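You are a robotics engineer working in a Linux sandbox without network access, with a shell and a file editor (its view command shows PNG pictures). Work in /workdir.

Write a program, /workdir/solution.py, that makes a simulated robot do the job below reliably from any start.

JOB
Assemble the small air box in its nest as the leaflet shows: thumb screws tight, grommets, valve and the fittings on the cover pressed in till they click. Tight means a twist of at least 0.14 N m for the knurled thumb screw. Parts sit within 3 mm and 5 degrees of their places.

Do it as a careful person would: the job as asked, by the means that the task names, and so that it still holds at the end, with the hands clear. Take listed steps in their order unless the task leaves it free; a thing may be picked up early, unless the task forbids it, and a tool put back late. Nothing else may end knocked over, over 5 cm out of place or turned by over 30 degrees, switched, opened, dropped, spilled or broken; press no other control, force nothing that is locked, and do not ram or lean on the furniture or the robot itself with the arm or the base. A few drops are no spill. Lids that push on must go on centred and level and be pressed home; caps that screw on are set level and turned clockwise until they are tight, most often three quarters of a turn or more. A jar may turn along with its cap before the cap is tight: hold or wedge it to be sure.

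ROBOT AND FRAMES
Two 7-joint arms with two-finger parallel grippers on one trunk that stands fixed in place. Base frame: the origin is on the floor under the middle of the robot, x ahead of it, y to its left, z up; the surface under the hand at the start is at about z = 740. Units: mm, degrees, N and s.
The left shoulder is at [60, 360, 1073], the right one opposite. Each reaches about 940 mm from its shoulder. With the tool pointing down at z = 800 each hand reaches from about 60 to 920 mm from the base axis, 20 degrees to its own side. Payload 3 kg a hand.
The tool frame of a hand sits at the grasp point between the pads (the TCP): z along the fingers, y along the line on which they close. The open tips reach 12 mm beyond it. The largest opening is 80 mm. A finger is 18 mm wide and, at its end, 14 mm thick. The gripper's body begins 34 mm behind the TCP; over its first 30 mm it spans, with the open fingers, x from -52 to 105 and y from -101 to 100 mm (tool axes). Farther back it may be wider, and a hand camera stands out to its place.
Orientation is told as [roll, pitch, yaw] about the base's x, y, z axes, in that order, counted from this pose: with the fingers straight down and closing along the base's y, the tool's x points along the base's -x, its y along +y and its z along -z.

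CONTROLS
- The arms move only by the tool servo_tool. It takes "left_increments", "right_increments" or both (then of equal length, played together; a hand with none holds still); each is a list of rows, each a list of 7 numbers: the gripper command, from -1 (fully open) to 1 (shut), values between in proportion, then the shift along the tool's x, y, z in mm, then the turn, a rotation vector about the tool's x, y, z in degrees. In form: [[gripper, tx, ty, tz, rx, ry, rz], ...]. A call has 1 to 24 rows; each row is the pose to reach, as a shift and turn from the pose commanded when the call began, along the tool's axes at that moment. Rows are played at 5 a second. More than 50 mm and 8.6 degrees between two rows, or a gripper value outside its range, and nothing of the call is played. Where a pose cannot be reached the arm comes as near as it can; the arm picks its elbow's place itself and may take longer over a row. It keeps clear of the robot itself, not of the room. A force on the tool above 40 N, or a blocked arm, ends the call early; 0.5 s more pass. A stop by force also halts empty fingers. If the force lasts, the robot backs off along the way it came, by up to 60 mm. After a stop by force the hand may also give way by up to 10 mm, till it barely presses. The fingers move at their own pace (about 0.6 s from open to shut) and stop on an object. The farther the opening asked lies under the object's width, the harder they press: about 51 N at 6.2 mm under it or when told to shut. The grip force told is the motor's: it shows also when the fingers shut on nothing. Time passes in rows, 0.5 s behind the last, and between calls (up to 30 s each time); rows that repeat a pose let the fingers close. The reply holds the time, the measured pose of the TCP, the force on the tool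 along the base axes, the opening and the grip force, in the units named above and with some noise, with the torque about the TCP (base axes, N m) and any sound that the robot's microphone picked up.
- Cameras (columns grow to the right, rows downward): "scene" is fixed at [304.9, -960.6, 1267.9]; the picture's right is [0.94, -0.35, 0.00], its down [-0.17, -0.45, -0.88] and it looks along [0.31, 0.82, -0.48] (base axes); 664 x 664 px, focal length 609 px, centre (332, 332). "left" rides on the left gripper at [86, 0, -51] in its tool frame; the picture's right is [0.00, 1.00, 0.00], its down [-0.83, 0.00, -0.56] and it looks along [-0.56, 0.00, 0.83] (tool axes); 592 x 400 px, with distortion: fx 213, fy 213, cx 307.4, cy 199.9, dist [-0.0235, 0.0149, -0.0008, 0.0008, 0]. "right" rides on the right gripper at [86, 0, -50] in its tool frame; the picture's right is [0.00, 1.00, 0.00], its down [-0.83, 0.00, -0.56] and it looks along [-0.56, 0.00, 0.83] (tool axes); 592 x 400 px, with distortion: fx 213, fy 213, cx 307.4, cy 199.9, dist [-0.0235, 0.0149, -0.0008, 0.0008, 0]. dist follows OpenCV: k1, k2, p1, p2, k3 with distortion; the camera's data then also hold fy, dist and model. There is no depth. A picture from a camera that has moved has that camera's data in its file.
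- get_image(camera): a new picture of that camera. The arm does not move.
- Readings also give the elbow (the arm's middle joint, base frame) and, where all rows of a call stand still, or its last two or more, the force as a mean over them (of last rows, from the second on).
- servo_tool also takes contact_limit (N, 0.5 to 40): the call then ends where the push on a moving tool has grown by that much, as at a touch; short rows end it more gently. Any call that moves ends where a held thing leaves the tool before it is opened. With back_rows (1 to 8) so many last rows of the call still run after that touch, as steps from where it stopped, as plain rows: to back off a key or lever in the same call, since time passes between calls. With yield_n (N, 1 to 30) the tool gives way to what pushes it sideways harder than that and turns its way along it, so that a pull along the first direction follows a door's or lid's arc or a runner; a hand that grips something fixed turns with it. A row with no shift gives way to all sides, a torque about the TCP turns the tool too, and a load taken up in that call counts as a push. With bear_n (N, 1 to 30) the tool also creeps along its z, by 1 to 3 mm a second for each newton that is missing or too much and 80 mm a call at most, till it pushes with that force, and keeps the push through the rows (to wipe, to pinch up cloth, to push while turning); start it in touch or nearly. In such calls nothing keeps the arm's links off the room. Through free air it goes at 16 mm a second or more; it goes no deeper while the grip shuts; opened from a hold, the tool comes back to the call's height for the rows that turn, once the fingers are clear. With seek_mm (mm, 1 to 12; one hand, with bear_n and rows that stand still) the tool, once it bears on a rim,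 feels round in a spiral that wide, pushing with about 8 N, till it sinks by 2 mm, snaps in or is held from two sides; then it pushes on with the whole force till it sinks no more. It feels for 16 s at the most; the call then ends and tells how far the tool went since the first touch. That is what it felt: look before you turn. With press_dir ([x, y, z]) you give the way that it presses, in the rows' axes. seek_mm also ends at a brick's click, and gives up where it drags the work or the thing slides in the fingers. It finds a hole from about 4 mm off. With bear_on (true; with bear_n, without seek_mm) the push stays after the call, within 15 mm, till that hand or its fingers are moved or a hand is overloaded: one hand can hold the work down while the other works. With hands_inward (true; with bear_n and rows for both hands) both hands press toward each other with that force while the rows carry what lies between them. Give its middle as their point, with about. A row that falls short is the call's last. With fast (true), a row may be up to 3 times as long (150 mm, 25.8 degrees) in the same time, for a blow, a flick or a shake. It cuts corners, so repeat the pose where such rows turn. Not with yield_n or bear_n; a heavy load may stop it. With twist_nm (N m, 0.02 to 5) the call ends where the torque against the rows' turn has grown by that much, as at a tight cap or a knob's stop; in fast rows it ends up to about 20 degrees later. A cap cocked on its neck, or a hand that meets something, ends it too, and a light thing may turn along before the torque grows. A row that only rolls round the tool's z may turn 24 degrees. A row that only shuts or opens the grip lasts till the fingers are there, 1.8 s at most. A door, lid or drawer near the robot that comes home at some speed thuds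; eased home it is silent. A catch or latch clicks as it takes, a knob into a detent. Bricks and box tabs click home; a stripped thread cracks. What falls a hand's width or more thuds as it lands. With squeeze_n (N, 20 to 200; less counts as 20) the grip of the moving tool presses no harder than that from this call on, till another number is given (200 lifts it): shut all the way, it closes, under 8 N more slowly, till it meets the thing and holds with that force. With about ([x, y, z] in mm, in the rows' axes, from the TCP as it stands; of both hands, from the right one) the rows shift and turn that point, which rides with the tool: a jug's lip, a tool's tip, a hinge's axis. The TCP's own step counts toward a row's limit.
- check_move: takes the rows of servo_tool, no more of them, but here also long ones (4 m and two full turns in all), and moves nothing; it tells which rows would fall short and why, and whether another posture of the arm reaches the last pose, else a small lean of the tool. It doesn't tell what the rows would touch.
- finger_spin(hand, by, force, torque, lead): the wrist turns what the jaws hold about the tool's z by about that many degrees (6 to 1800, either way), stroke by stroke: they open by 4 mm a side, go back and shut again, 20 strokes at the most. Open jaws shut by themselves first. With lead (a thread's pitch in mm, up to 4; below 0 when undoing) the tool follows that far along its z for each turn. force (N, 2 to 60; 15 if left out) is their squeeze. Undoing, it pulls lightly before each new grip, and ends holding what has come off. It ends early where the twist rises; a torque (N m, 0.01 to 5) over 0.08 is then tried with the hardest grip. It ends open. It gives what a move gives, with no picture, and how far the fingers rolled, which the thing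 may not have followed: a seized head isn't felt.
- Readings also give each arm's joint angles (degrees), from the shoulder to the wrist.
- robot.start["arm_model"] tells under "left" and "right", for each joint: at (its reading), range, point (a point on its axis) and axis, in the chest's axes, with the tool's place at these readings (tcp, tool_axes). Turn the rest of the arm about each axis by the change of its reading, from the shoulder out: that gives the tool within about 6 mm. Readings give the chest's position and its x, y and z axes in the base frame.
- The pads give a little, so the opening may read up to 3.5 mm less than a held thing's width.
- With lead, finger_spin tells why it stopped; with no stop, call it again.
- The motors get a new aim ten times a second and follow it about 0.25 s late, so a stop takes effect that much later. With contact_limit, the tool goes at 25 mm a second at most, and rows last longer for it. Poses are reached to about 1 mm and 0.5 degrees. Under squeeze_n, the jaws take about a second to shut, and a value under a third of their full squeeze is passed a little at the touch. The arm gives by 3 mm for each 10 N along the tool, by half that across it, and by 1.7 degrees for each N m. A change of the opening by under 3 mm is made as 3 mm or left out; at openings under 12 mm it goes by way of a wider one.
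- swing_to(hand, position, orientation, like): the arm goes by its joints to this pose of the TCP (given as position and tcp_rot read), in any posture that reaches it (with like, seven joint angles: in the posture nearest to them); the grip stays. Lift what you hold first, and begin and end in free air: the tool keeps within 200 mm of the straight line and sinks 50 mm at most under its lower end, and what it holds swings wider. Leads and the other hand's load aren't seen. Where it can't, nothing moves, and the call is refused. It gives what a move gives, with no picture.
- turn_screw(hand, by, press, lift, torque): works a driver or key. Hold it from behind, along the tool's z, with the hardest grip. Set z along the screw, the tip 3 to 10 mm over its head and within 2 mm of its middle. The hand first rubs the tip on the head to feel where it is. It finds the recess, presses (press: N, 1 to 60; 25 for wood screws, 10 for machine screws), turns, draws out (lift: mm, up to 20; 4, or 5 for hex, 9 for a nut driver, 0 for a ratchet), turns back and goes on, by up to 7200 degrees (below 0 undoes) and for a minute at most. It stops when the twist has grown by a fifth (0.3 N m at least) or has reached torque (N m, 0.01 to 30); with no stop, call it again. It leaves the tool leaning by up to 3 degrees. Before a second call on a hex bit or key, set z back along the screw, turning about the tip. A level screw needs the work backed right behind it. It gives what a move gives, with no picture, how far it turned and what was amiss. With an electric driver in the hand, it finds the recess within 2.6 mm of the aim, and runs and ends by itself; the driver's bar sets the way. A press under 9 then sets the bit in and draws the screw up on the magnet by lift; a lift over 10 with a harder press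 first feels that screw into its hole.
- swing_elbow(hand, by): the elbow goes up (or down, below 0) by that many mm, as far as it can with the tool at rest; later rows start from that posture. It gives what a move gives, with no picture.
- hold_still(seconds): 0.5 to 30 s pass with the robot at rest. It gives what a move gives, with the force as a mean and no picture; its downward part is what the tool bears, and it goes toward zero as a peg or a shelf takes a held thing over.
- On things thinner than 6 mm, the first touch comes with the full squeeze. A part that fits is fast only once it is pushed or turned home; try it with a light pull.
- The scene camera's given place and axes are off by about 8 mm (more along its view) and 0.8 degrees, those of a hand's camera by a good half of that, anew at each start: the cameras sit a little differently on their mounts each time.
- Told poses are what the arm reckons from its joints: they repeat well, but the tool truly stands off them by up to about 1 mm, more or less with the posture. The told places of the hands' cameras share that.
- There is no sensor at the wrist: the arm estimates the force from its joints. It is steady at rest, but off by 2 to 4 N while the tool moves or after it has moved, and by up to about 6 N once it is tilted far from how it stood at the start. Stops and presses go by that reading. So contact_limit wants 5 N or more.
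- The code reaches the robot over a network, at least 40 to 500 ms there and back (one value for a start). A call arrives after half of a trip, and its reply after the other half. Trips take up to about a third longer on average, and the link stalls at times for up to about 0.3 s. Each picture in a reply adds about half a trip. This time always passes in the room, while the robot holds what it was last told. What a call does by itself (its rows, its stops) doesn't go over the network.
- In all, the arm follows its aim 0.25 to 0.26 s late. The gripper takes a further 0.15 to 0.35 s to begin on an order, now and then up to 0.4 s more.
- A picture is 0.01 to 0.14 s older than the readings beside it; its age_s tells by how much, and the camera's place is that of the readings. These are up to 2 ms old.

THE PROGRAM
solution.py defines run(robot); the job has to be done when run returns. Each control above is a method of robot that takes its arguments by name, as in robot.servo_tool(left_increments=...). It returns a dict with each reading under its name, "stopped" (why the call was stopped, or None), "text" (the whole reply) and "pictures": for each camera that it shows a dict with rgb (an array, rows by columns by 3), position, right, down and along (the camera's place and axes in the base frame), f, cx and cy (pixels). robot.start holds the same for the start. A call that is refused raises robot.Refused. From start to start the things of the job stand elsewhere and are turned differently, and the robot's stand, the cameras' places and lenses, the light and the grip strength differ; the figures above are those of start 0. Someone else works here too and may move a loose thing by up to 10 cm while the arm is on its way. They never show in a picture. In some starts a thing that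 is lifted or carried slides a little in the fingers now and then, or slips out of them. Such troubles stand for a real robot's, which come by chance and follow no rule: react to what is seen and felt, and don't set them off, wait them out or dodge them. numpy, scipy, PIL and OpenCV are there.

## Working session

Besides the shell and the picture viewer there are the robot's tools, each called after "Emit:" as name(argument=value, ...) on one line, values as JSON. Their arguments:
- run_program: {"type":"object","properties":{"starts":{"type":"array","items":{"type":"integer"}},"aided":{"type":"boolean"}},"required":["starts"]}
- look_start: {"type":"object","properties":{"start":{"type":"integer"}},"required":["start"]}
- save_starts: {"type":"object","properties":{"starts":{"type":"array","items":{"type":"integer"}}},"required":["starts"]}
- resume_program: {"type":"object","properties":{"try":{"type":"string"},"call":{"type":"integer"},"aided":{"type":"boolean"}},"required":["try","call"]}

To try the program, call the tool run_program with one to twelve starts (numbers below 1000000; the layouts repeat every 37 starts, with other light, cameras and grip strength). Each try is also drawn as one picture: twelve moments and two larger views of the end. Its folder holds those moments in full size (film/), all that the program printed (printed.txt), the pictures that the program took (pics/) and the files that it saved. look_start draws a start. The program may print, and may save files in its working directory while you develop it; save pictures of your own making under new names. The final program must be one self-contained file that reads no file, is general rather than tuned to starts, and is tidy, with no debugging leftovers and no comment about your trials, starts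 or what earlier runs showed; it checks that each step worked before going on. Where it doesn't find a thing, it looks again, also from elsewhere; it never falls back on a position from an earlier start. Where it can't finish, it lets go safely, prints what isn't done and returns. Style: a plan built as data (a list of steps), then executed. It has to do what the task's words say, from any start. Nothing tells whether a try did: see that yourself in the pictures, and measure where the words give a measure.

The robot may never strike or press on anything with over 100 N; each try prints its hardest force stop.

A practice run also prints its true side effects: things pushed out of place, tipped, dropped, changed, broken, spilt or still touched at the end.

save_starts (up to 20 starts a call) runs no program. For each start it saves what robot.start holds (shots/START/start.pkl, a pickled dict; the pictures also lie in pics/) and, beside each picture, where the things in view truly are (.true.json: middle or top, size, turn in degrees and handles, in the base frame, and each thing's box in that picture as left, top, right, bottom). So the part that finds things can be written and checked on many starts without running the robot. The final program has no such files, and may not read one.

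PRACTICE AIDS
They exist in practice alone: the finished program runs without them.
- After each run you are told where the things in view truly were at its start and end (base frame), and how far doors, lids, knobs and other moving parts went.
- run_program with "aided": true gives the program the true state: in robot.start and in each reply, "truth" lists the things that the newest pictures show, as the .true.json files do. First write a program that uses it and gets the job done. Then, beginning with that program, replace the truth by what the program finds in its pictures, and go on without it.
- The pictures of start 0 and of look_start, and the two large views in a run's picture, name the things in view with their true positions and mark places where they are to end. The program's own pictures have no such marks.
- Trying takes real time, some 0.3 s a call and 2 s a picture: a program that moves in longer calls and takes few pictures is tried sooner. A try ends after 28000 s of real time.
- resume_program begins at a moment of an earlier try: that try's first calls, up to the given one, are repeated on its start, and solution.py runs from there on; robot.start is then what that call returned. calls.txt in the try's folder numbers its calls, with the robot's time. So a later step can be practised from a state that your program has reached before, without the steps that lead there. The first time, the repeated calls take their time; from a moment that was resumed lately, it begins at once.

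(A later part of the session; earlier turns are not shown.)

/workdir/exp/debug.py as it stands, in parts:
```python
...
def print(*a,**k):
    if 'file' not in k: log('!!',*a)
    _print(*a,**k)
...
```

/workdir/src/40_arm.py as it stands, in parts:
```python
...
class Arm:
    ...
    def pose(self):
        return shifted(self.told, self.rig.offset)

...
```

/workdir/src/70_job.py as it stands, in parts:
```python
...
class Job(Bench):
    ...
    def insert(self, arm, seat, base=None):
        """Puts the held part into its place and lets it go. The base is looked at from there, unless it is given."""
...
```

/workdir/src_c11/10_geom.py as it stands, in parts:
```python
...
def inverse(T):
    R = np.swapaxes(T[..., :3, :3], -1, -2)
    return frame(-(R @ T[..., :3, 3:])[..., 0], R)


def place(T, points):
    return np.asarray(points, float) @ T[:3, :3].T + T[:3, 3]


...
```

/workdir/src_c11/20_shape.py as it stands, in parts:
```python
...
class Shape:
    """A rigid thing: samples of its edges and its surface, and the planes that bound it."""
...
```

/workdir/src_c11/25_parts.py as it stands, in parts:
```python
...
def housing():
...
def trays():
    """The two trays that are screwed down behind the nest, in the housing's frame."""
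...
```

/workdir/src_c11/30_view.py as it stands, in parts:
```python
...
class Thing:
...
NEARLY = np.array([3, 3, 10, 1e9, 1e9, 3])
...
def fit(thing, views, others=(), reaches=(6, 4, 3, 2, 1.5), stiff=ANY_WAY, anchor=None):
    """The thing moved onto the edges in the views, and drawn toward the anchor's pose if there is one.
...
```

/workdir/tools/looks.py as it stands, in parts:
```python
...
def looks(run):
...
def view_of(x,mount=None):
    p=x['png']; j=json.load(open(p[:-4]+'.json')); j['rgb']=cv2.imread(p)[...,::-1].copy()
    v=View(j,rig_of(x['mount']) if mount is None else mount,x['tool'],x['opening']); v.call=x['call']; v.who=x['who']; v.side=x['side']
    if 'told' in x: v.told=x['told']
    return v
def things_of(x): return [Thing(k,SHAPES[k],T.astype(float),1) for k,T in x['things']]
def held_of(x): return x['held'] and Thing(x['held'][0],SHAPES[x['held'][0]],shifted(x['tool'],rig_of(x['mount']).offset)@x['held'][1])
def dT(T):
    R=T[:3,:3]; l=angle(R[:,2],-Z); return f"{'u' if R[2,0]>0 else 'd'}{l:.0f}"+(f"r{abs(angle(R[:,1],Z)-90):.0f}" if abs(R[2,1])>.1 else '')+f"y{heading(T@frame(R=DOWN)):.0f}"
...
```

```bash
cd /workdir && cat src/50_find.py
```

```text
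# ------------------------------------------------------------- finding things

# A colour: red, green and blue as shares of the largest, their tolerance, and the range of the largest.
COLOURS = {
    "blue": ((0.36, 0.54, 1), 0.27, 0.0, 2.0),
    "black": ((1, 1, 1), 0.3, 0.0, 0.68),
    "orange": ((1, 0.5, 0.3), 0.22, 0.2, 2.0),
    "red": ((1, 0.33, 0.28), 0.24, 0.15, 2.0),
    "yellow": ((1, 0.78, 0.36), 0.27, 0.15, 2.0),
    "green": ((0.35, 1, 0.5), 0.38, 0.1, 2.0),
    "rubber": ((0.95, 0.95, 1), 0.3, 0.0, 0.72),
    "grey": ((0.93, 0.95, 1), 0.36, 0.0, 2.0),
}
BENCH = (260, 1040, -680, 680)      # where things may lie: the least and greatest x and y


def has_colour(colours, name):
    hue, tolerance, darkest, lightest = COLOURS[name]
    r, g, b = np.moveaxis(colours, -1, 0)
    value = np.maximum(np.maximum(r, g), b)
    miss = sum(((channel + 0.05) / (value + 0.05) - share) ** 2 for channel, share in zip((r, g, b), hue))
    return (miss < tolerance ** 2) & (value >= darkest) & (value <= lightest)


def lattice(box, heights, step):
    return np.stack(np.meshgrid(np.arange(box[0], box[1], step), np.arange(box[2], box[3], step), heights,
                                indexing="ij"), -1).astype("f4")


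def vote(views, points, test):
    """For each point, the share of the views near it in which test(view, pixels) gives 1; -1 abstains."""
    shape, points = points.shape[:-1], points.reshape(-1, 3)
    yes, asked = np.zeros(len(points)), np.full(len(points), 0.25)
    for view in views:
        distance = np.linalg.norm(points - view.eye.astype("f4"), axis=1)
        i = np.flatnonzero(distance < 380)
        uv = view.project(points[i])
        shown = sample(view.free, uv, cv2.INTER_NEAREST) > 0
        i, answers = i[shown], test(view, uv[shown])
        yes[i] += (answers > 0) * (200 / distance[i]) ** 2
        asked[i] += (answers >= 0) * (200 / distance[i]) ** 2
    return (yes / asked).reshape(shape)


def peaks(values, size, least):
    """The indices of the local maxima, the highest first."""
    at = np.argwhere((values == ndimage.maximum_filter(values, size)) & (values > least))
    return at[np.argsort(-values[tuple(at.T)])]


def nearest_views(thing, views, count=6, others=()):
    """The views that show a thing best."""
    def worth(view):
        points = skin[view.shows(skin)]
        for other in others:
            points = points[~other.hides(points, view.eye)]
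        return (len(points) / len(skin)) ** 0.5 / np.linalg.norm(view.eye - thing.middle)

    skin = thing.skin[::len(thing.shape.skin) // 40]
    worths = {view: worth(view) for view in views if np.linalg.norm(view.eye - thing.middle) < 420}
    return [v for v in sorted(worths, key=worths.get, reverse=True)[:count] if worths[v] > 0.3 * max(worths.values())]


LARGE = {"housing": ("black", 50), "cover": ("black", 10), "grid": ("black", 5), "filter": ("orange", 20)}


def flat_guesses(kind, views, box=BENCH, step=3.5):
    """Poses at which a large thing, flat on the table, would cover a patch of its colour."""
    colour, height = LARGE[kind]
    shape, points = SHAPES[kind], lattice(box, [TABLE + height], step)
    seen = vote(views, points, lambda view, uv: has_colour(view.colours(uv), colour))[..., 0].astype("f4")
    half, yaws, match = int(shape.radius / step) + 5, np.arange(0, 180, 4.0), []
    for yaw in yaws:
        cells = np.round(shape.skin[shape.skin_colours == ""] @ turn(Z, yaw).T / step).astype(int) + half
        inside = np.zeros((2 * half + 1,) * 2, "u1")
        inside[cells[:, 0], cells[:, 1]] = 1
        around = cv2.dilate(inside, np.ones((7, 7), "u1")) - inside
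        match.append(cv2.filter2D(seen, -1, inside / inside.sum() - around / around.sum(), borderType=cv2.BORDER_CONSTANT))
    return [flat(*points[i, j, 0, :2], TABLE, yaws[np.argmax([m[i, j] for m in match])] + flip)
            for i, j in peaks(np.max(match, 0), 21, 0.05)[:4] for flip in (0, 180)]


def find_large(kind, views, others):
    guesses = [Thing(kind, SHAPES[kind], pose) for pose in flat_guesses(kind, views)]
    return max((fit(t, nearest_views(t, views, 4), others, (9, 7, 5, 4, 3, 2), RESTING) for t in guesses),
               key=lambda t: t.score, default=None)


def find_station(views):
    """The housing in its nest and the trays behind it. The cameras' mounts are corrected on them."""
    def blue_behind(pose):
        return vote(views, place(pose, SHAPES["trays"].skin[::9]), lambda v, uv: has_colour(v.colours(uv), "blue")).mean()

    pose = max(flat_guesses("housing", views), key=blue_behind, default=np.eye(4))
    station = [Thing(kind, SHAPES[kind], pose) for kind in ("housing", "trays")]
    if blue_behind(pose) < 0.2:
        return station
    near = [v for v in views if np.linalg.norm(station[1].skin[::9] - v.eye, axis=1).min() < 270
            or np.linalg.norm(station[0].middle - v.eye) < 270]
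    calibrate(station, near)
    return [fit(t, nearest_views(t, near, 8), station, (2, 1.5), RESTING) for t in station]


def find_leaflet(views, station):
    """The leaflet, which stands behind the trays."""
    guess = Thing("leaflet", SHAPES["leaflet"], station @ flat(0, 240, 0))
    near = [v for v in views if np.linalg.norm(v.eye - place(guess.pose, 40 * Z)) < 330]
    near = sorted(near, key=lambda v: -len(seen_edges(guess, v)[0]))[:6]
    return max((fit(guess.at(guess.pose @ flat(x, y, 0)), near, (), (8, 6, 4, 3, 2, 1.5), RESTING)
                for x in range(-28, 29, 7) for y in range(-12, 13, 6)), key=lambda t: t.score)


SCENERY = ("leaflet", "room")
SMALL = {"cap": "red", "valve": "red", "bung": "yellow", "bush": "yellow", "elbow": "green", "straightener": "grey",
         "grommet": "rubber", "screw": "grey", "baffle": "grey", "sensor": "grey"}
LIKELY, CLEAR = 0.3, 0.37       # the scores at which a part is worth a close look, and at which that look bears it out
SURE = {"grommet": 0.58, "screw": 0.42, "sensor": 0.4}      # those at which no better one is sought, if not 0.5
NOT_ROUND = ("baffle", "elbow", "sensor")
LYING = {"screw": (75, 90), "bush": (80, 90), "grommet": (67, 90), "bung": (62, 98)}       # the tilts at which a part rests on its side, if not only at 90


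def covered(view, things, colour=None):
    """Where the things' pieces (those of one colour, if given) lie in the picture."""
    mask = np.zeros(view.rgb.shape[:2], "u1")
    for thing in things:
        for piece in (p for p in thing.shape.solids if colour is None or (p.colour or "") == colour):
            points = place(thing.pose, piece.wire)
            ahead = (points - view.eye) @ view.pose[:3, 2] > 5
            if ahead.any():
                cv2.fillConvexPoly(mask, cv2.convexHull(np.round(view.project(points[ahead])).astype("i4")), 1)
    return mask


def strange(view, known):
    """1 where the picture shows neither the bare table nor a known thing, 0 where it does, -1 where it can't tell."""
    def morph(mask, how, size):
        return cv2.morphologyEx(mask.astype("u1"), how, cv2.getStructuringElement(cv2.MORPH_ELLIPSE, (size, size))) > 0

    colours, edges = view.colours(), view.edges()
    blue, bright = has_colour(colours, "blue"), ~has_colour(colours, "grey")
    trays = covered(view, [t for t in known if t.kind == "trays"])
    plain = covered(view, [t for t in known if t.kind in ("housing", "cover", "grid", *SCENERY)], "")
    rest = covered(view, [t for t in known if t.kind not in ("trays", "housing", "cover", "grid", *SCENERY)]) \
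        | covered(view, known, "card")
    sharp = (np.hypot(edges[..., 0], edges[..., 1]) > 0.035) & ~morph(trays | plain | rest, cv2.MORPH_DILATE, 9)
    dark = has_colour(colours, "rubber") & morph(sharp, cv2.MORPH_DILATE, 11)
    odd = np.where(trays, ~blue, bright | dark | morph(sharp, cv2.MORPH_CLOSE, 11))
    odd = morph(odd & ~(blue & morph(trays, cv2.MORPH_DILATE, 7)), cv2.MORPH_OPEN, 5)
    hidden = morph(plain, cv2.MORPH_DILATE, 3) & ~(bright & odd) | morph(rest, cv2.MORPH_DILATE, 5)
    return np.where(hidden, -1, odd).astype("i2")


def spots(kind, points, weights):
    """The middles of the places where the weights gather, the fullest first."""
    reach, weights = min(SHAPES[kind].radius, 40), weights.copy()
    cells = ((points[:, :2] - points[:, :2].min(0, initial=1e9)) / 3 + 0.5).astype(int)
    while weights.sum() > 1:
        mass = np.zeros(cells.max(0) + 1, "f4")
        np.maximum.at(mass, tuple(cells.T), weights)
        mass = cv2.GaussianBlur(mass, (0, 0), reach / 9, borderType=cv2.BORDER_CONSTANT)[tuple(cells.T)]
        if mass.max() < 0.04:
            return
        middle = points[np.argmax(mass)]
        share = weights * (1 - np.sum((points - middle)[:, :2] ** 2, 1) / reach ** 2).clip(1e-9)
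        yield share @ points / share.sum()
        weights[np.linalg.norm((points - middle)[:, :2], axis=1) < 0.7 * reach] = 0


def sphere(count):
    k = np.arange(count) + 0.5
    return turn(Z, 137.508 * k) @ turn(Y, np.degrees(np.arccos(1 - 2 * k / count)))


@functools.cache
def turns_of(kind):
    """Ways in which a part may lie, the upright one first, and the weights of its edges as seen from all round."""
    shape, yaws = SHAPES[kind], turn(Z, np.arange(0, 360, 6 if kind == "baffle" else 22.5))
    if kind == "baffle":
        turns = yaws[:30]
    elif kind in NOT_ROUND:
        turns = np.concatenate([yaws, (sphere(44)[:, None] @ yaws).reshape(-1, 3, 3)])
    else:
        tilts = (10, 20) if kind in ("cap", "straightener") else LYING.get(kind, [90])
        turns = np.concatenate([[np.eye(3), turn(Y, 180)], sphere(70), *(turn(Z, np.arange(0, 360, 12)) @ turn(Y, a) for a in tilts)])
    eyes = sphere(200)[:, :, 2]
    weights = np.zeros((len(eyes), len(shape.points)), "f4")
    for row, eye in zip(weights, eyes):
        i, silhouette = shape.outline(shape.middle + 200 * eye)
        row[i] = shape.lengths[i] * np.where(silhouette, 1.0, 0.6)
    return turns, eyes, weights


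def guesses_near(kind, centre, floor, views):
    """Poses near a point, between the table and a floor, that put a part's edges on the views' edges; the best first."""
    shape, (turns, eyes, table) = SHAPES[kind], turns_of(kind)
    wide, middle = 3 * round(min(0.45 * shape.radius, 18) / 3), shape.skin.mean(0)
    offsets = (shape.points - middle) @ np.swapaxes(turns, 1, 2)
    tangents = shape.tangents @ np.swapaxes(turns, 1, 2)
    bottom = floor - 21 if floor > TABLE + 21 else TABLE - 2
    shifts = lattice((-wide, wide + 1) * 2, np.arange(bottom + 5, floor + 30, 3) - centre[2], 3).reshape(-1, 3)
    lowest = centre[2] + shifts[:, 2] + offsets[..., 2].min(1)[:, None]
    possible = (lowest > bottom) & (lowest < floor + 3)
    shifts, possible = shifts[possible.any(0)], possible[:, possible.any(0)]
    hits, total = np.zeros(possible.shape, "f4"), np.full((len(turns), 1), 15.0)
    for view in views:
        weights = table[np.argmax((view.eye - centre) @ turns @ eyes.T, axis=1)]
        h, i = np.nonzero(weights)
        uv = view.project(centre + offsets[h, i])
        along = view.project(centre + offsets[h, i] + 0.1 * tangents[h, i]) - uv
        slant = np.round(np.arctan2(along[:, 0], -along[:, 1]) * 8 / np.pi).astype(int) % 8
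        moves = np.round(view.project(centre + shifts) - view.project(centre)).astype(int)
        low, high = np.floor(uv.min(0)) + moves.min(0), np.ceil(uv.max(0)) + moves.max(0) + 1
        if (high - low).max() > 500:
            continue
        contrast = view.edges(np.dstack(np.meshgrid(*map(np.arange, low, high))))
        size = np.hypot(contrast[..., :1], contrast[..., 1:])
        contrast = cv2.GaussianBlur(contrast * size / (size ** 2 + FAINT ** 2), (0, 0), 0.9)
        strength = contrast @ np.array([(np.cos(a), np.sin(a)) for a in np.arange(8) * np.pi / 4], "f4").T
        strides = 8 * np.array([1, strength.shape[1]])
        cells, cell = np.unique(np.round(uv - low).astype(int) @ strides + slant, return_inverse=True)
        moves, move = np.unique(moves @ strides, return_inverse=True)
        template = sparse.csr_matrix((weights[h, i], (h, cell)), (len(turns), len(cells)))
        strength = np.maximum(strength, 0.5 * strength)
        hits += np.hstack([template @ strength.take(cells[:, None] + moves[k:k + 32]) for k in range(0, len(moves), 32)])[:, move]
        total += weights.sum(1, keepdims=True)
    merits, guesses = possible * hits / total, []
    worth = merits.max(1) * total[:, 0] ** 0.2
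    while len(guesses) < 5 and worth.max() > 0:
        h = np.argmax(worth * (turns[:, 2, 2] > 0.999) if not guesses else worth)
        guesses.append(Thing(kind, shape, frame(centre + shifts[np.argmax(merits[h])] - turns[h] @ middle, turns[h]), merits[h].max()))
        worth[(angle(turns[:, :, 2], turns[h, :, 2]) < 25) & ((kind not in NOT_ROUND) | (angle(turns[:, :, 0], turns[h, :, 0]) < 25))] = 0
    return [t for t in guesses if t.score > max(0.7 * merits.max(), 0.1)]


def guesses_in_holes(kind, centre, others):
    """The part standing in a hole near a point, as deep as it goes."""
    shape = SHAPES[kind]
    for other, hole in ((t, h) for t in others if t.kind == "trays" for h in t.shape.holes):
        at = hole.high.mean(0)
        if np.linalg.norm((place(other.pose, at) - centre)[:2]) < 0.5 * shape.radius + 5:
            for yaw in (0, 90, 180, 270) if kind in NOT_ROUND else (0,):
                poses = (flat(*at[:2], z, yaw) for z in np.arange(2, at[2] - 4))
                for pose in itertools.islice((T for T in poses if not other.shape.blocks(place(T, shape.skin), 0.5).any()), 1):
                    yield Thing(kind, shape, other.pose @ pose)


def judged(thing, views, others, relief):
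    """The thing, its score lowered if little of it shows, if its colour is wrong, or if it couldn't lie so."""
    right = seen = 0
    for view in views:
        points, normals = thing.skin[::3], thing.shape.skin_normals[::3] @ thing.pose[:3, :3].T
        keep = (np.sum(normals * unit(view.eye - points), 1) > 0.3) & view.shows(points)
        for other in others:
            keep[keep] = ~other.hides(points[keep], view.eye)
        colours, own = view.colours(view.project(points[keep])), thing.shape.skin_colours[::3][keep]
        right += np.where(own == "blue", has_colour(colours, "blue"), has_colour(colours, SMALL[thing.kind])).sum()
        seen += keep.sum()
    core = place(thing.pose, thing.shape.skin - 1.7 * thing.shape.skin_normals)
    sunk = np.any([thing.skin[:, 2] < TABLE - 2.5] + [o.shape.blocks(place(inverse(o.pose), core), 0.3) for o in others], 0)
    afloat = np.min(thing.skin[:, 2] - relief.at(thing.skin, 2))
    colour, shown = right / (seen + 1), seen / max(len(views), 1) / len(thing.shape.skin[::3])
    thing.score *= min(1, colour / 0.65) * min(1, shown / 0.16) ** 0.5 * np.exp(-8 * sunk.mean() - max(afloat - 3, 0) / 15)
    return thing


def at_rest(thing, views, others, relief):
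    """The thing in a nearby pose in which it could rest on a level floor, if the views bear that out."""
    axis, found = thing.pose[:3, 2], [thing]
    for lean in (a for a in (0, 180, *LYING.get(thing.kind, [90])) if abs(a - tilt(thing.pose)) < 18):
        across = unit(np.cross(Z, axis + 1e-6 * X))
        rest = thing.at(twisted(thing.pose, turn(across, lean - tilt(thing.pose)), thing.middle))
        drop = np.min(rest.skin[:, 2] - relief.at(rest.skin))
        for aside in (0, -3, 3) if thing.kind in ("screw", "bush") and 0 < lean < 180 else (0,):
            guess = rest.at(shifted(rest.pose, aside * across - drop * Z * (abs(drop) < 4)))
            found.append(judged(fit(guess, views, others, (3, 2, 2, 1.5), RESTING if abs(drop) < 4 else LEVEL),
                                views, others, relief))
    return max(found, key=lambda t: t.score * (0.83 if t is thing else 1))


def best_near(kind, centre, views, known, relief):
    """A part's best pose near a point."""
    probe = Thing(kind, SHAPES[kind], frame(centre - SHAPES[kind].middle + 6 * Z))
    others = [t for t in known if np.linalg.norm(t.middle - centre) < t.shape.radius + 50]
    views = nearest_views(probe, views, 6, others)
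    guesses = guesses_near(kind, centre, min(relief.at(centre, 12), centre[2] + 8), views[:4])
    found = [fit(t, views, others, (4, 3, 2, 1.5)) for t in guesses] \
        + [fit(t, views, others, (2, 1.5), LEVEL) for t in guesses_in_holes(kind, centre, others)]
    best = max((judged(t, views, others, relief) for t in found), key=lambda t: t.score, default=probe)
    return at_rest(best, views, others, relief) if best.score > 0.2 else best


def find_small(wanted, views, known, box, refuted=()):
    """The small parts in a region, but for the refuted ones; wanted tells how many of each kind there are at most."""
    def mark(view, uv):
        return sample(marks[view], uv, cv2.INTER_NEAREST)

    def coloured(view, uv):
        return np.where(mark(view, uv) > 0, has_colour(view.colours(uv), SMALL[kind]), mark(view, uv))

    relief, points = Relief(known), lattice(box, [7, 13, 20, 45], 3.0)
    points[..., 2] += relief.at(points) * (1, 1, 1, 0) + (0, 0, 0, TABLE)      # the last is for a screw on its tip
    points = points[(points[..., 2] > relief.at(points)) & (Relief(t for t in known if t.kind in SCENERY).at(points) == TABLE)]
    marks, found = {view: strange(view, known) for view in views}, []
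    points = points[vote(views, points, mark) > 0.3]
    for kind in (k for k in wanted if wanted[k]):
        tries = wanted[kind] + (8 if kind in ("sensor", "baffle", "elbow") else 20)
        guesses, best = [], []
        for centre in itertools.islice(spots(kind, points, vote(views, points, coloured) ** 3 * np.where(points[:, 2] == TABLE + 45, 3 * (kind == "screw"), 1)), tries):
            guesses.append(best_near(kind, centre, views, known + found, relief))
            best = []
            for thing in sorted(guesses, key=lambda t: -t.score):
                if thing.score > LIKELY and all(np.linalg.norm(t.middle - thing.middle) > 11 for t in found + best + [t for t in refuted if t.kind == kind]):
                    best.append(thing)
            if sum(t.score > SURE.get(kind, 0.5) for t in best) >= wanted[kind]:
                break
        for thing in best[:wanted[kind]]:
            found.append(thing)
            points = points[thing.shape.depth(place(inverse(thing.pose), points)) < -7]
    return found
```

```bash
cd /workdir && sed -n 1,60p src/20_shape.py | grep -n "class Piece" -A22 | head -40; cat > /tmp/n.py <<'EOF'
import sys; sys.path.insert(0,'/workdir/tools')
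from looks import *
def unseen(p): q=copy.copy(p); q.drawn=False; return q
H=housing(); NEST=Shape(H[:1]+[unseen(p) for p in H[1:] if p.solid]+trays(),3); BOX=Shape([unseen(H[0])]+H[1:],3)
for run in sys.argv[1:]:
  for x in looks(run):
    if x['who'] not in ('grip_screw','insert'): continue
    v=view_of(x); T=things_of(x); h=[t for t in T if t.kind=='housing'][0]; oth=[t for t in T if t.kind not in('housing','trays','room','leaflet') and np.linalg.norm(t.middle-h.middle)<300]
    if x['held']: oth.append(held_of(x))
    tip=place(x['tool'],(0,0,8)); r=[]
    if np.linalg.norm((tip-h.middle)[:2])>140: continue
    for name,t in [('nest',Thing('nest',NEST,h.pose)),('box',Thing('box',BOX,h.pose))]+[(t.kind,t) for t in T if t.kind=='cover' and t.pose[2,3]>790]+[(t.kind,t) for t in T if t.kind=='screw' and x['who']=='grip_screw' and np.linalg.norm((t.middle-tip)[:2])<5]:
        s=fit(t,[v],[o for o in oth if o is not t]+([h] if name in('cover','screw') else []),(4,3,2,1.5),NEARLY,t)
        p=tip*(1,1,0)+Z*t.pose[2,3]; d=place(s.pose@inverse(t.pose),p)-p
        r.append(f'{name} {d[0]:5.1f}{d[1]:5.1f}{d[2]:5.1f} s{s.score:.2f}')
    print(run[-3:],x['call'],x['side'][0],(x['held'] or ['-'])[0][:5].ljust(5),dT(x['tool']).ljust(9),' | '.join(r))
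EOF
cd tools; export OMP_NUM_THREADS=1 OPENBLAS_NUM_THREADS=1; python3 /tmp/n.py 042_start124 051
```

```text
4:class Piece:
5-    """A convex body between two polygons. It hides and blocks if solid, and shows edges if drawn."""
6-
7-    def __init__(self, low, high, at=(0, 0), T=np.eye(4), solid=True, drawn=True, hole=False, colour=None):
8-        self.low, self.high = place(T, low + (*at, 0)), place(T, high + (*at, 0))
9-        self.solid, self.drawn, self.hole, self.colour = solid and not hole, drawn, hole, colour
10-        self.up = T[:3, 2]
11-        self.sides = unit(np.cross(np.roll(self.low, -1, 0) - self.low, self.high - self.low))
12-        self.normals = np.vstack([self.sides, self.up, -self.up])
13-        self.offsets = np.sum(self.normals * np.vstack([self.low, self.high[0], self.low[0]]), 1)
14-
15-    def depth(self, points):
16-        return np.min(self.offsets - points @ self.normals.T, axis=1)
17-
18-    @functools.cached_property
19-    def wire(self):
20-        """The corners, and points along the long edges."""
21-        edges = self.edges(30)
22-        return np.vstack([self.low, self.high, edges[edges[:, -1] > 20, :3]])
23-
24-    def edges(self, step):
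25-        """Rows of point, tangent, the two faces' normals and the length that each stands for."""
26-        up = np.broadcast_to(self.up, self.low.shape)
124 119 l gromm u0y-90    nest   0.8  0.5 -0.7 s0.71 | box  -0.1 -1.0 -0.0 s0.38
124 121 l gromm u3y-90    nest   0.5  0.1 -0.8 s0.70 | box   0.1 -1.0 -0.2 s0.39
124 165 l gromm d1y-90    nest   0.2  0.5 -0.1 s0.63 | box  -0.0 -0.2  0.2 s0.63
124 169 l gromm u2y-90    nest   0.1  0.3  0.0 s0.63 | box  -0.4 -0.5  0.2 s0.60
124 177 l gromm u2y-90    nest   0.2  0.2 -0.1 s0.66 | box   0.9 -0.3  0.2 s0.66
124 181 l gromm u2y-90    nest   0.1  0.4 -0.1 s0.60 | box   0.7 -0.6  0.2 s0.62
124 220 l gromm u6y-90    nest   0.0 -0.3 -0.4 s0.79 | box   0.8 -0.3 -0.1 s0.60
124 224 l gromm u9y-90    nest  -0.1 -0.2 -0.2 s0.82 | box   0.7 -0.2  0.2 s0.60
124 235 l gromm u9y-90    nest  -0.2 -0.2 -0.2 s0.77 | box   0.4 -0.3  0.0 s0.60
124 239 l gromm u9y-90    nest  -0.1 -0.3 -0.1 s0.81 | box   0.5 -0.5  0.1 s0.59
124 282 l bush  u1y-90    nest   1.0  0.6  0.0 s0.71 | box   1.1 -0.6  0.7 s0.51
124 333 l bush  u2y-90    nest  -0.2 -0.1  0.0 s0.75 | box   0.7 -0.7  0.2 s0.66
124 342 l bush  u2y-90    nest   0.1 -0.4  0.0 s0.72 | box   0.9 -0.5  0.2 s0.64
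124 346 l bush  u2y-90    nest   0.0 -0.4 -0.1 s0.73 | box   0.9 -0.7  0.1 s0.66
124 357 l bush  u3y-90    nest  -0.2  0.3 -0.1 s0.75 | box   0.9 -0.4  0.0 s0.67
124 398 l bush  u9y-90    nest   0.2  1.1 -0.0 s0.72 | box   0.3  0.4 -0.0 s0.69
124 442 r bush  d15y105   nest   0.2 -0.1 -0.4 s0.62 | box   0.5  0.7  0.4 s0.56
124 628 r baffl d8y180    nest   0.1 -0.2 -0.0 s0.45 | box   0.2 -0.8  0.3 s0.53
124 636 r baffl d8y-180   nest   0.4 -0.1 -0.1 s0.54 | box   0.5 -0.6  0.5 s0.51
124 639 r baffl d8y-180   nest   0.2 -0.1  0.0 s0.57 | box   0.0 -0.7  0.4 s0.51
124 689 l valve u18y-45   nest   1.1  0.3 -1.2 s0.62 | box  -0.2 -0.1  0.2 s0.65
124 693 l valve u13y-45   nest   1.1  0.3 -0.9 s0.62 | box  -0.2 -0.1  0.4 s0.64
124 740 l grid  u0y-90    nest   0.1 -0.0 -0.4 s0.80 | box   1.0 -0.4  0.2 s0.50
124 782 l filte u7y-90    nest   0.3  0.0 -0.5 s0.81 | box   0.5  0.4 -0.1 s0.70
124 824 l cover d1y-1     nest  -0.1 -0.1 -0.2 s0.78 | box  -0.6 -0.2 -0.4 s0.54
124 874 l screw u1y-0     nest   0.2 -0.3 -0.2 s0.72 | box   0.4 -0.7  0.0 s0.71 | cover   0.3 -0.4  0.5 s0.47
124 891 l -     d0y-0     nest  -0.1 -0.3 -0.4 s0.75 | box   0.2 -0.7  0.1 s0.70 | cover   0.5 -0.3  0.5 s0.46 | screw  -0.2 -0.8 -0.1 s0.65
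124 938 l screw u0y0      nest   0.5  0.2 -0.4 s0.73 | box   0.7  0.2 -0.5 s0.55 | cover  -0.3 -0.1  0.2 s0.50
124 953 l -     d0y0      nest   0.3  0.4 -0.5 s0.72 | box   0.3  0.1 -0.5 s0.53 | cover  -0.7 -0.1  0.2 s0.49 | screw   0.0  0.3  0.2 s0.71
124 1001 l screw d1y-0     nest   0.6 -0.2 -0.5 s0.75 | box  -0.2  0.0 -0.4 s0.53 | cover  -0.7  0.3  0.5 s0.46
124 1005 l screw u2y-0     nest   0.5 -0.4 -0.2 s0.73 | box  -0.3  0.0 -0.0 s0.54 | cover  -0.4  0.2  0.9 s0.50
124 1016 l -     u0y-0     nest   0.3 -0.4 -0.5 s0.71 | box  -0.1 -0.1 -0.4 s0.51 | cover   0.1 -0.3  0.4 s0.47 | screw  -0.5  0.1  0.1 s0.72
124 1094 r screw d35y120   nest  -0.2 -0.1 -0.2 s0.82 | box  -0.4  0.4 -0.2 s0.52 | cover  -0.7  0.7  0.2 s0.41
124 1112 l -     d0y-60    nest   0.5  0.0 -0.4 s0.82 | box  -0.1  0.8  0.1 s0.59 | cover   0.1  1.1  0.9 s0.54 | screw   0.0  0.2 -0.1 s0.64
051 882 r screw d8y75     nest   0.8  0.5 -0.8 s0.70 | box   0.5 -0.2 -0.2 s0.55 | cover   1.1 -1.2  0.6 s0.45
051 886 r screw d9y75     nest   0.7  0.1 -0.6 s0.72 | box   0.5 -0.6 -0.1 s0.53 | cover   1.0 -0.7  0.9 s0.44
051 942 r -     u0y75     nest   0.8  0.3 -1.2 s0.73 | box   0.9  0.5 -0.3 s0.65 | cover   1.8 -0.5  0.6 s0.48 | screw   0.6  0.6  0.2 s0.52
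051 1002 l screw d1y-90    nest   0.5  0.1 -0.7 s0.73 | box   1.4  0.1 -0.7 s0.58 | cover   0.8  0.2  0.2 s0.49
051 1026 l -     u0y-90    nest   0.3  0.5 -0.8 s0.75 | box   0.9  1.2 -0.4 s0.62 | cover   0.4  2.0  0.4 s0.48 | screw   0.8  1.8 -0.6 s0.66
051 1084 r screw d15y105   nest   0.5  0.4 -1.2 s0.58 | box   1.3 -0.2 -0.2 s0.57 | cover   1.8 -0.0 -0.1 s0.47
051 1088 r screw d15y105   nest   0.5  0.5 -0.9 s0.61 | box   1.1  0.0 -0.1 s0.58 | cover   1.6  0.2  0.2 s0.46
051 1115 r -     u0y105    nest   0.8  0.4 -1.3 s0.52 | box   1.7 -0.3 -0.6 s0.58 | cover   1.6 -0.1 -0.2 s0.45 | screw   1.2 -0.5 -0.6 s0.61
051 1199 l screw d35y-75   nest   0.1  0.3  0.6 s0.67 | box   0.4 -0.6 -0.2 s0.60 | cover   1.1  0.2  0.4 s0.51
051 1225 l -     d0y-120   nest   0.2 -0.1 -0.6 s0.81 | box   0.7 -0.1 -0.4 s0.52 | cover   1.3  0.4 -0.2 s0.48 | screw   1.2  0.0 -0.3 s0.69
051 1254 r -     u0y90     nest   0.8  0.2 -1.4 s0.72 | box   1.0  0.1 -0.5 s0.57 | cover   1.4 -1.3  0.2 s0.47 | screw   1.2  0.8  0.1 s0.69
051 1296 l -     u0y-120   nest   0.9 -0.1 -0.5 s0.43 | box   1.1  0.0 -0.3 s0.64 | cover   1.5  0.0  0.6 s0.47 | screw   1.0  0.7 -0.4 s0.69
051 1335 r -     u0y150    nest   1.8 -0.3 -0.2 s0.68 | box   1.2 -0.4 -0.4 s0.70 | cover   0.4  0.1 -0.7 s0.40 | screw   1.1 -0.4 -0.6 s0.62
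051 1370 l -     u0y-120   nest   0.0 -0.6 -0.4 s0.81 | box   0.6 -0.5 -0.3 s0.53 | cover   0.9 -0.6  0.2 s0.50 | screw   1.0 -0.3 -0.1 s0.66
```

```bash
cd /workdir && for r in runs/042_* runs/032_start83 runs/032_start74; do awk -v r=${r:5} '/STEP/{s=$6} /feel/{f=$0} /seek_mm/{sub(/.*feel/,"feel",f); x=$0; sub(/.*seek_mm.: 3./,"",x); print r,s,f,"|",x}' $r/log.txt; done | cut -c1-150; echo; for r in runs/042_* runs/032_start83 runs/032_start74; do awk -v r=${r:5} '/STEP/{s=$6; p=($5=="press" && s!="grommet" && s!="bush"); if(p) printf "\n%s %s:",r,s} p&&/feel|bear|heard/{x=$0; sub(/^[^]]*. */,"",x); sub(/ xy.*/,"",x); sub(/ F.*/,"",x); printf " %s;",x}' $r/log.txt; done | cut -c1-200 | grep feel
```

```text
042_start117 valve feel 5.8 z778.8 xy[ 0.  -0.3] touch |  d[ 1.5  0.6 -1.8] z777.0 F[-1.  -0.1 -2.4]
042_start122 valve feel 6.9 z779.4 xy[ 0.2 -0.2] touch |  d[ 0.   0.2 -6.6] z772.8 F[ 0.6  0.9 -0.5]
042_start122 bung feel 5.2 z858.7 xy[0.6 0.4] touch |  d[-0.6  1.5 -2.8] z855.9 F[ 0.7 -1.2  0.3]
042_start122 sensor feel 7.3 z860.5 xy[ 0.  -0.2] touch |  d[ -0.7  -2.2 -10. ] z850.5 F[0.4 2.8 1.7]
042_start123 valve feel 6.2 z779.8 xy[ 0.9 -0.6] touch |  d[ 1.3 -0.8 -6.6] z773.2 F[-0.3  0.8  1.4]
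042_start124 valve feel 5.3 z782.2 xy[-0.1 -0.4] touch |  d[ 2.8 -1.  -3.2] z779.0 F[ 3.1 -2.6  6.8]
032_start83 valve feel 7.8 z782.4 xy[0.1 0.5] touch |  d[ 0.   0.4 -9.2] z773.2 F[-3.1  0.   0.4]
032_start83 bung feel 4.0 z855.6 xy[0.6 0.6] touch |  d[ 0.6  0.8 -3.2] z852.4 F[-0.4  1.2 -2.8]
032_start83 elbow feel 8.2 z861.3 xy[-0.1  0.5] touch |  d[ 0.   2.  -5.1] z856.2 F[-2.1 -2.8  2.2]
032_start83 sensor feel 7.5 z860.3 xy[ 0.8 -0.5] touch |  d[-1.7 -0.3 -9.2] z851.1 F[ 1.2  0.6 -1.7]
032_start74 valve feel 6.2 z780.0 xy[0. 0.] touch |  d[ 1.5 -2.9 -5.6] z774.4 F[-0.2  0.6  0.7]
032_start74 bung feel 5.9 z857.2 xy[-0.3  0.8] touch |  d[ 0.4  1.8 -4.2] z853.0 F[-0.1 -0.5  1.1]
032_start74 elbow feel 7.3 z861.7 xy[-0.1  0.1] touch |  d[-0.8  0.3 -5.9] z855.8 F[0.5 1.6 3.2]
032_start74 sensor feel 6.4 z860.5 xy[-0.1  0.1] touch |  d[-0.8 -0.7 -9.2] z851.3 F[1.7 0.3 0.3]

042_start117 valve: feel 10.0 z788.0; heard snap; bear(30, 8) d[-1.   0.  -5.9] z782.1;
042_start122 valve: feel 5.1 z783.1; bear(30, 8) d[ 0.7  0.6 -0.5] z782.6; heard pop;
042_start122 bung: feel 9.1 z865.2; heard snap; bear(30, 8) d[ 0.7 -0.6 -4.7] z860.5;
042_start122 elbow: feel 6.1 z871.7; heard snap; bear(30, 8) d[ 0.2  0.2 -1.2] z870.5;
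042_start122 sensor: feel 5.5 z865.8; heard snap; bear(30, 8) d[ 0.   0.  -1.2] z864.6;
042_start122 straightener: feel 4.8 z885.8; bear(8, 8) d[ 0.  -0.1  0.5] z886.3;
042_start122 cap: feel 5.6 z891.0; heard snap; bear(30, 8) d[ 0.2  0.3 -1.6] z889.4;
042_start123 valve: feel 9.1 z787.1; heard snap; bear(30, 8) d[-1.   0.8 -4.9] z782.2;
042_start124 valve: feel 11.1 z789.1; heard snap; bear(30, 8) d[-1.2  0.8 -6.8] z782.3;
032_start83 valve: feel 4.8 z782.8; bear(30, 8) d[ 1.1 -0.7 -0.5] z782.3;
032_start83 bung: feel 6.7 z862.9; heard snap; bear(30, 8) d[ 0.8 -0.2 -3.2] z859.7;
032_start83 elbow: feel 6.1 z871.9; heard snap; bear(30, 8) d[ 0.  -0.1 -1.3] z870.6;
032_start83 sensor: feel 3.9 z864.2; bear(30, 8) d[ 0.2  0.  -0.1] z864.1;
032_start83 straightener: feel 4.2 z885.0; bear(8, 8) d[ 0.3  0.1 -0.2] z884.8;
032_start83 cap: feel 5.4 z890.6; heard snap; bear(30, 8) d[ 0.3  0.1 -1.6] z889.0;
032_start74 valve: feel 10.5 z788.5; bear(30, 8) d[ 1.2 -0.6 -0.9] z787.6; bear(15,) d[-0.2  0.   0.2] z787.8; bear(8,) d[-0.2 -0.3 -0.7] z788.0; bear(15,) d[ 0.5  0.1 -0.2] z787.8; bear(8,) d[0. 0. 0
032_start74 bung: feel 7.5 z864.2; heard snap; bear(30, 8) d[-0.2 -0.1 -4. ] z860.2;
032_start74 elbow: feel 4.8 z871.2; heard snap; bear(30, 8) d[ 0.4  0.3 -1. ] z870.2;
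032_start74 sensor: feel 3.6 z864.5; bear(30, 8) d[ 0.3  0.3 -0.1] z864.4;
032_start74 straightener: feel 4.0 z885.5; bear(8, 8) d[-0.1  0.   0. ] z885.5;
032_start74 cap: feel 5.0 z890.9; heard snap; bear(30, 8) d[ 0.2  0.  -1.4] z889.5;
```

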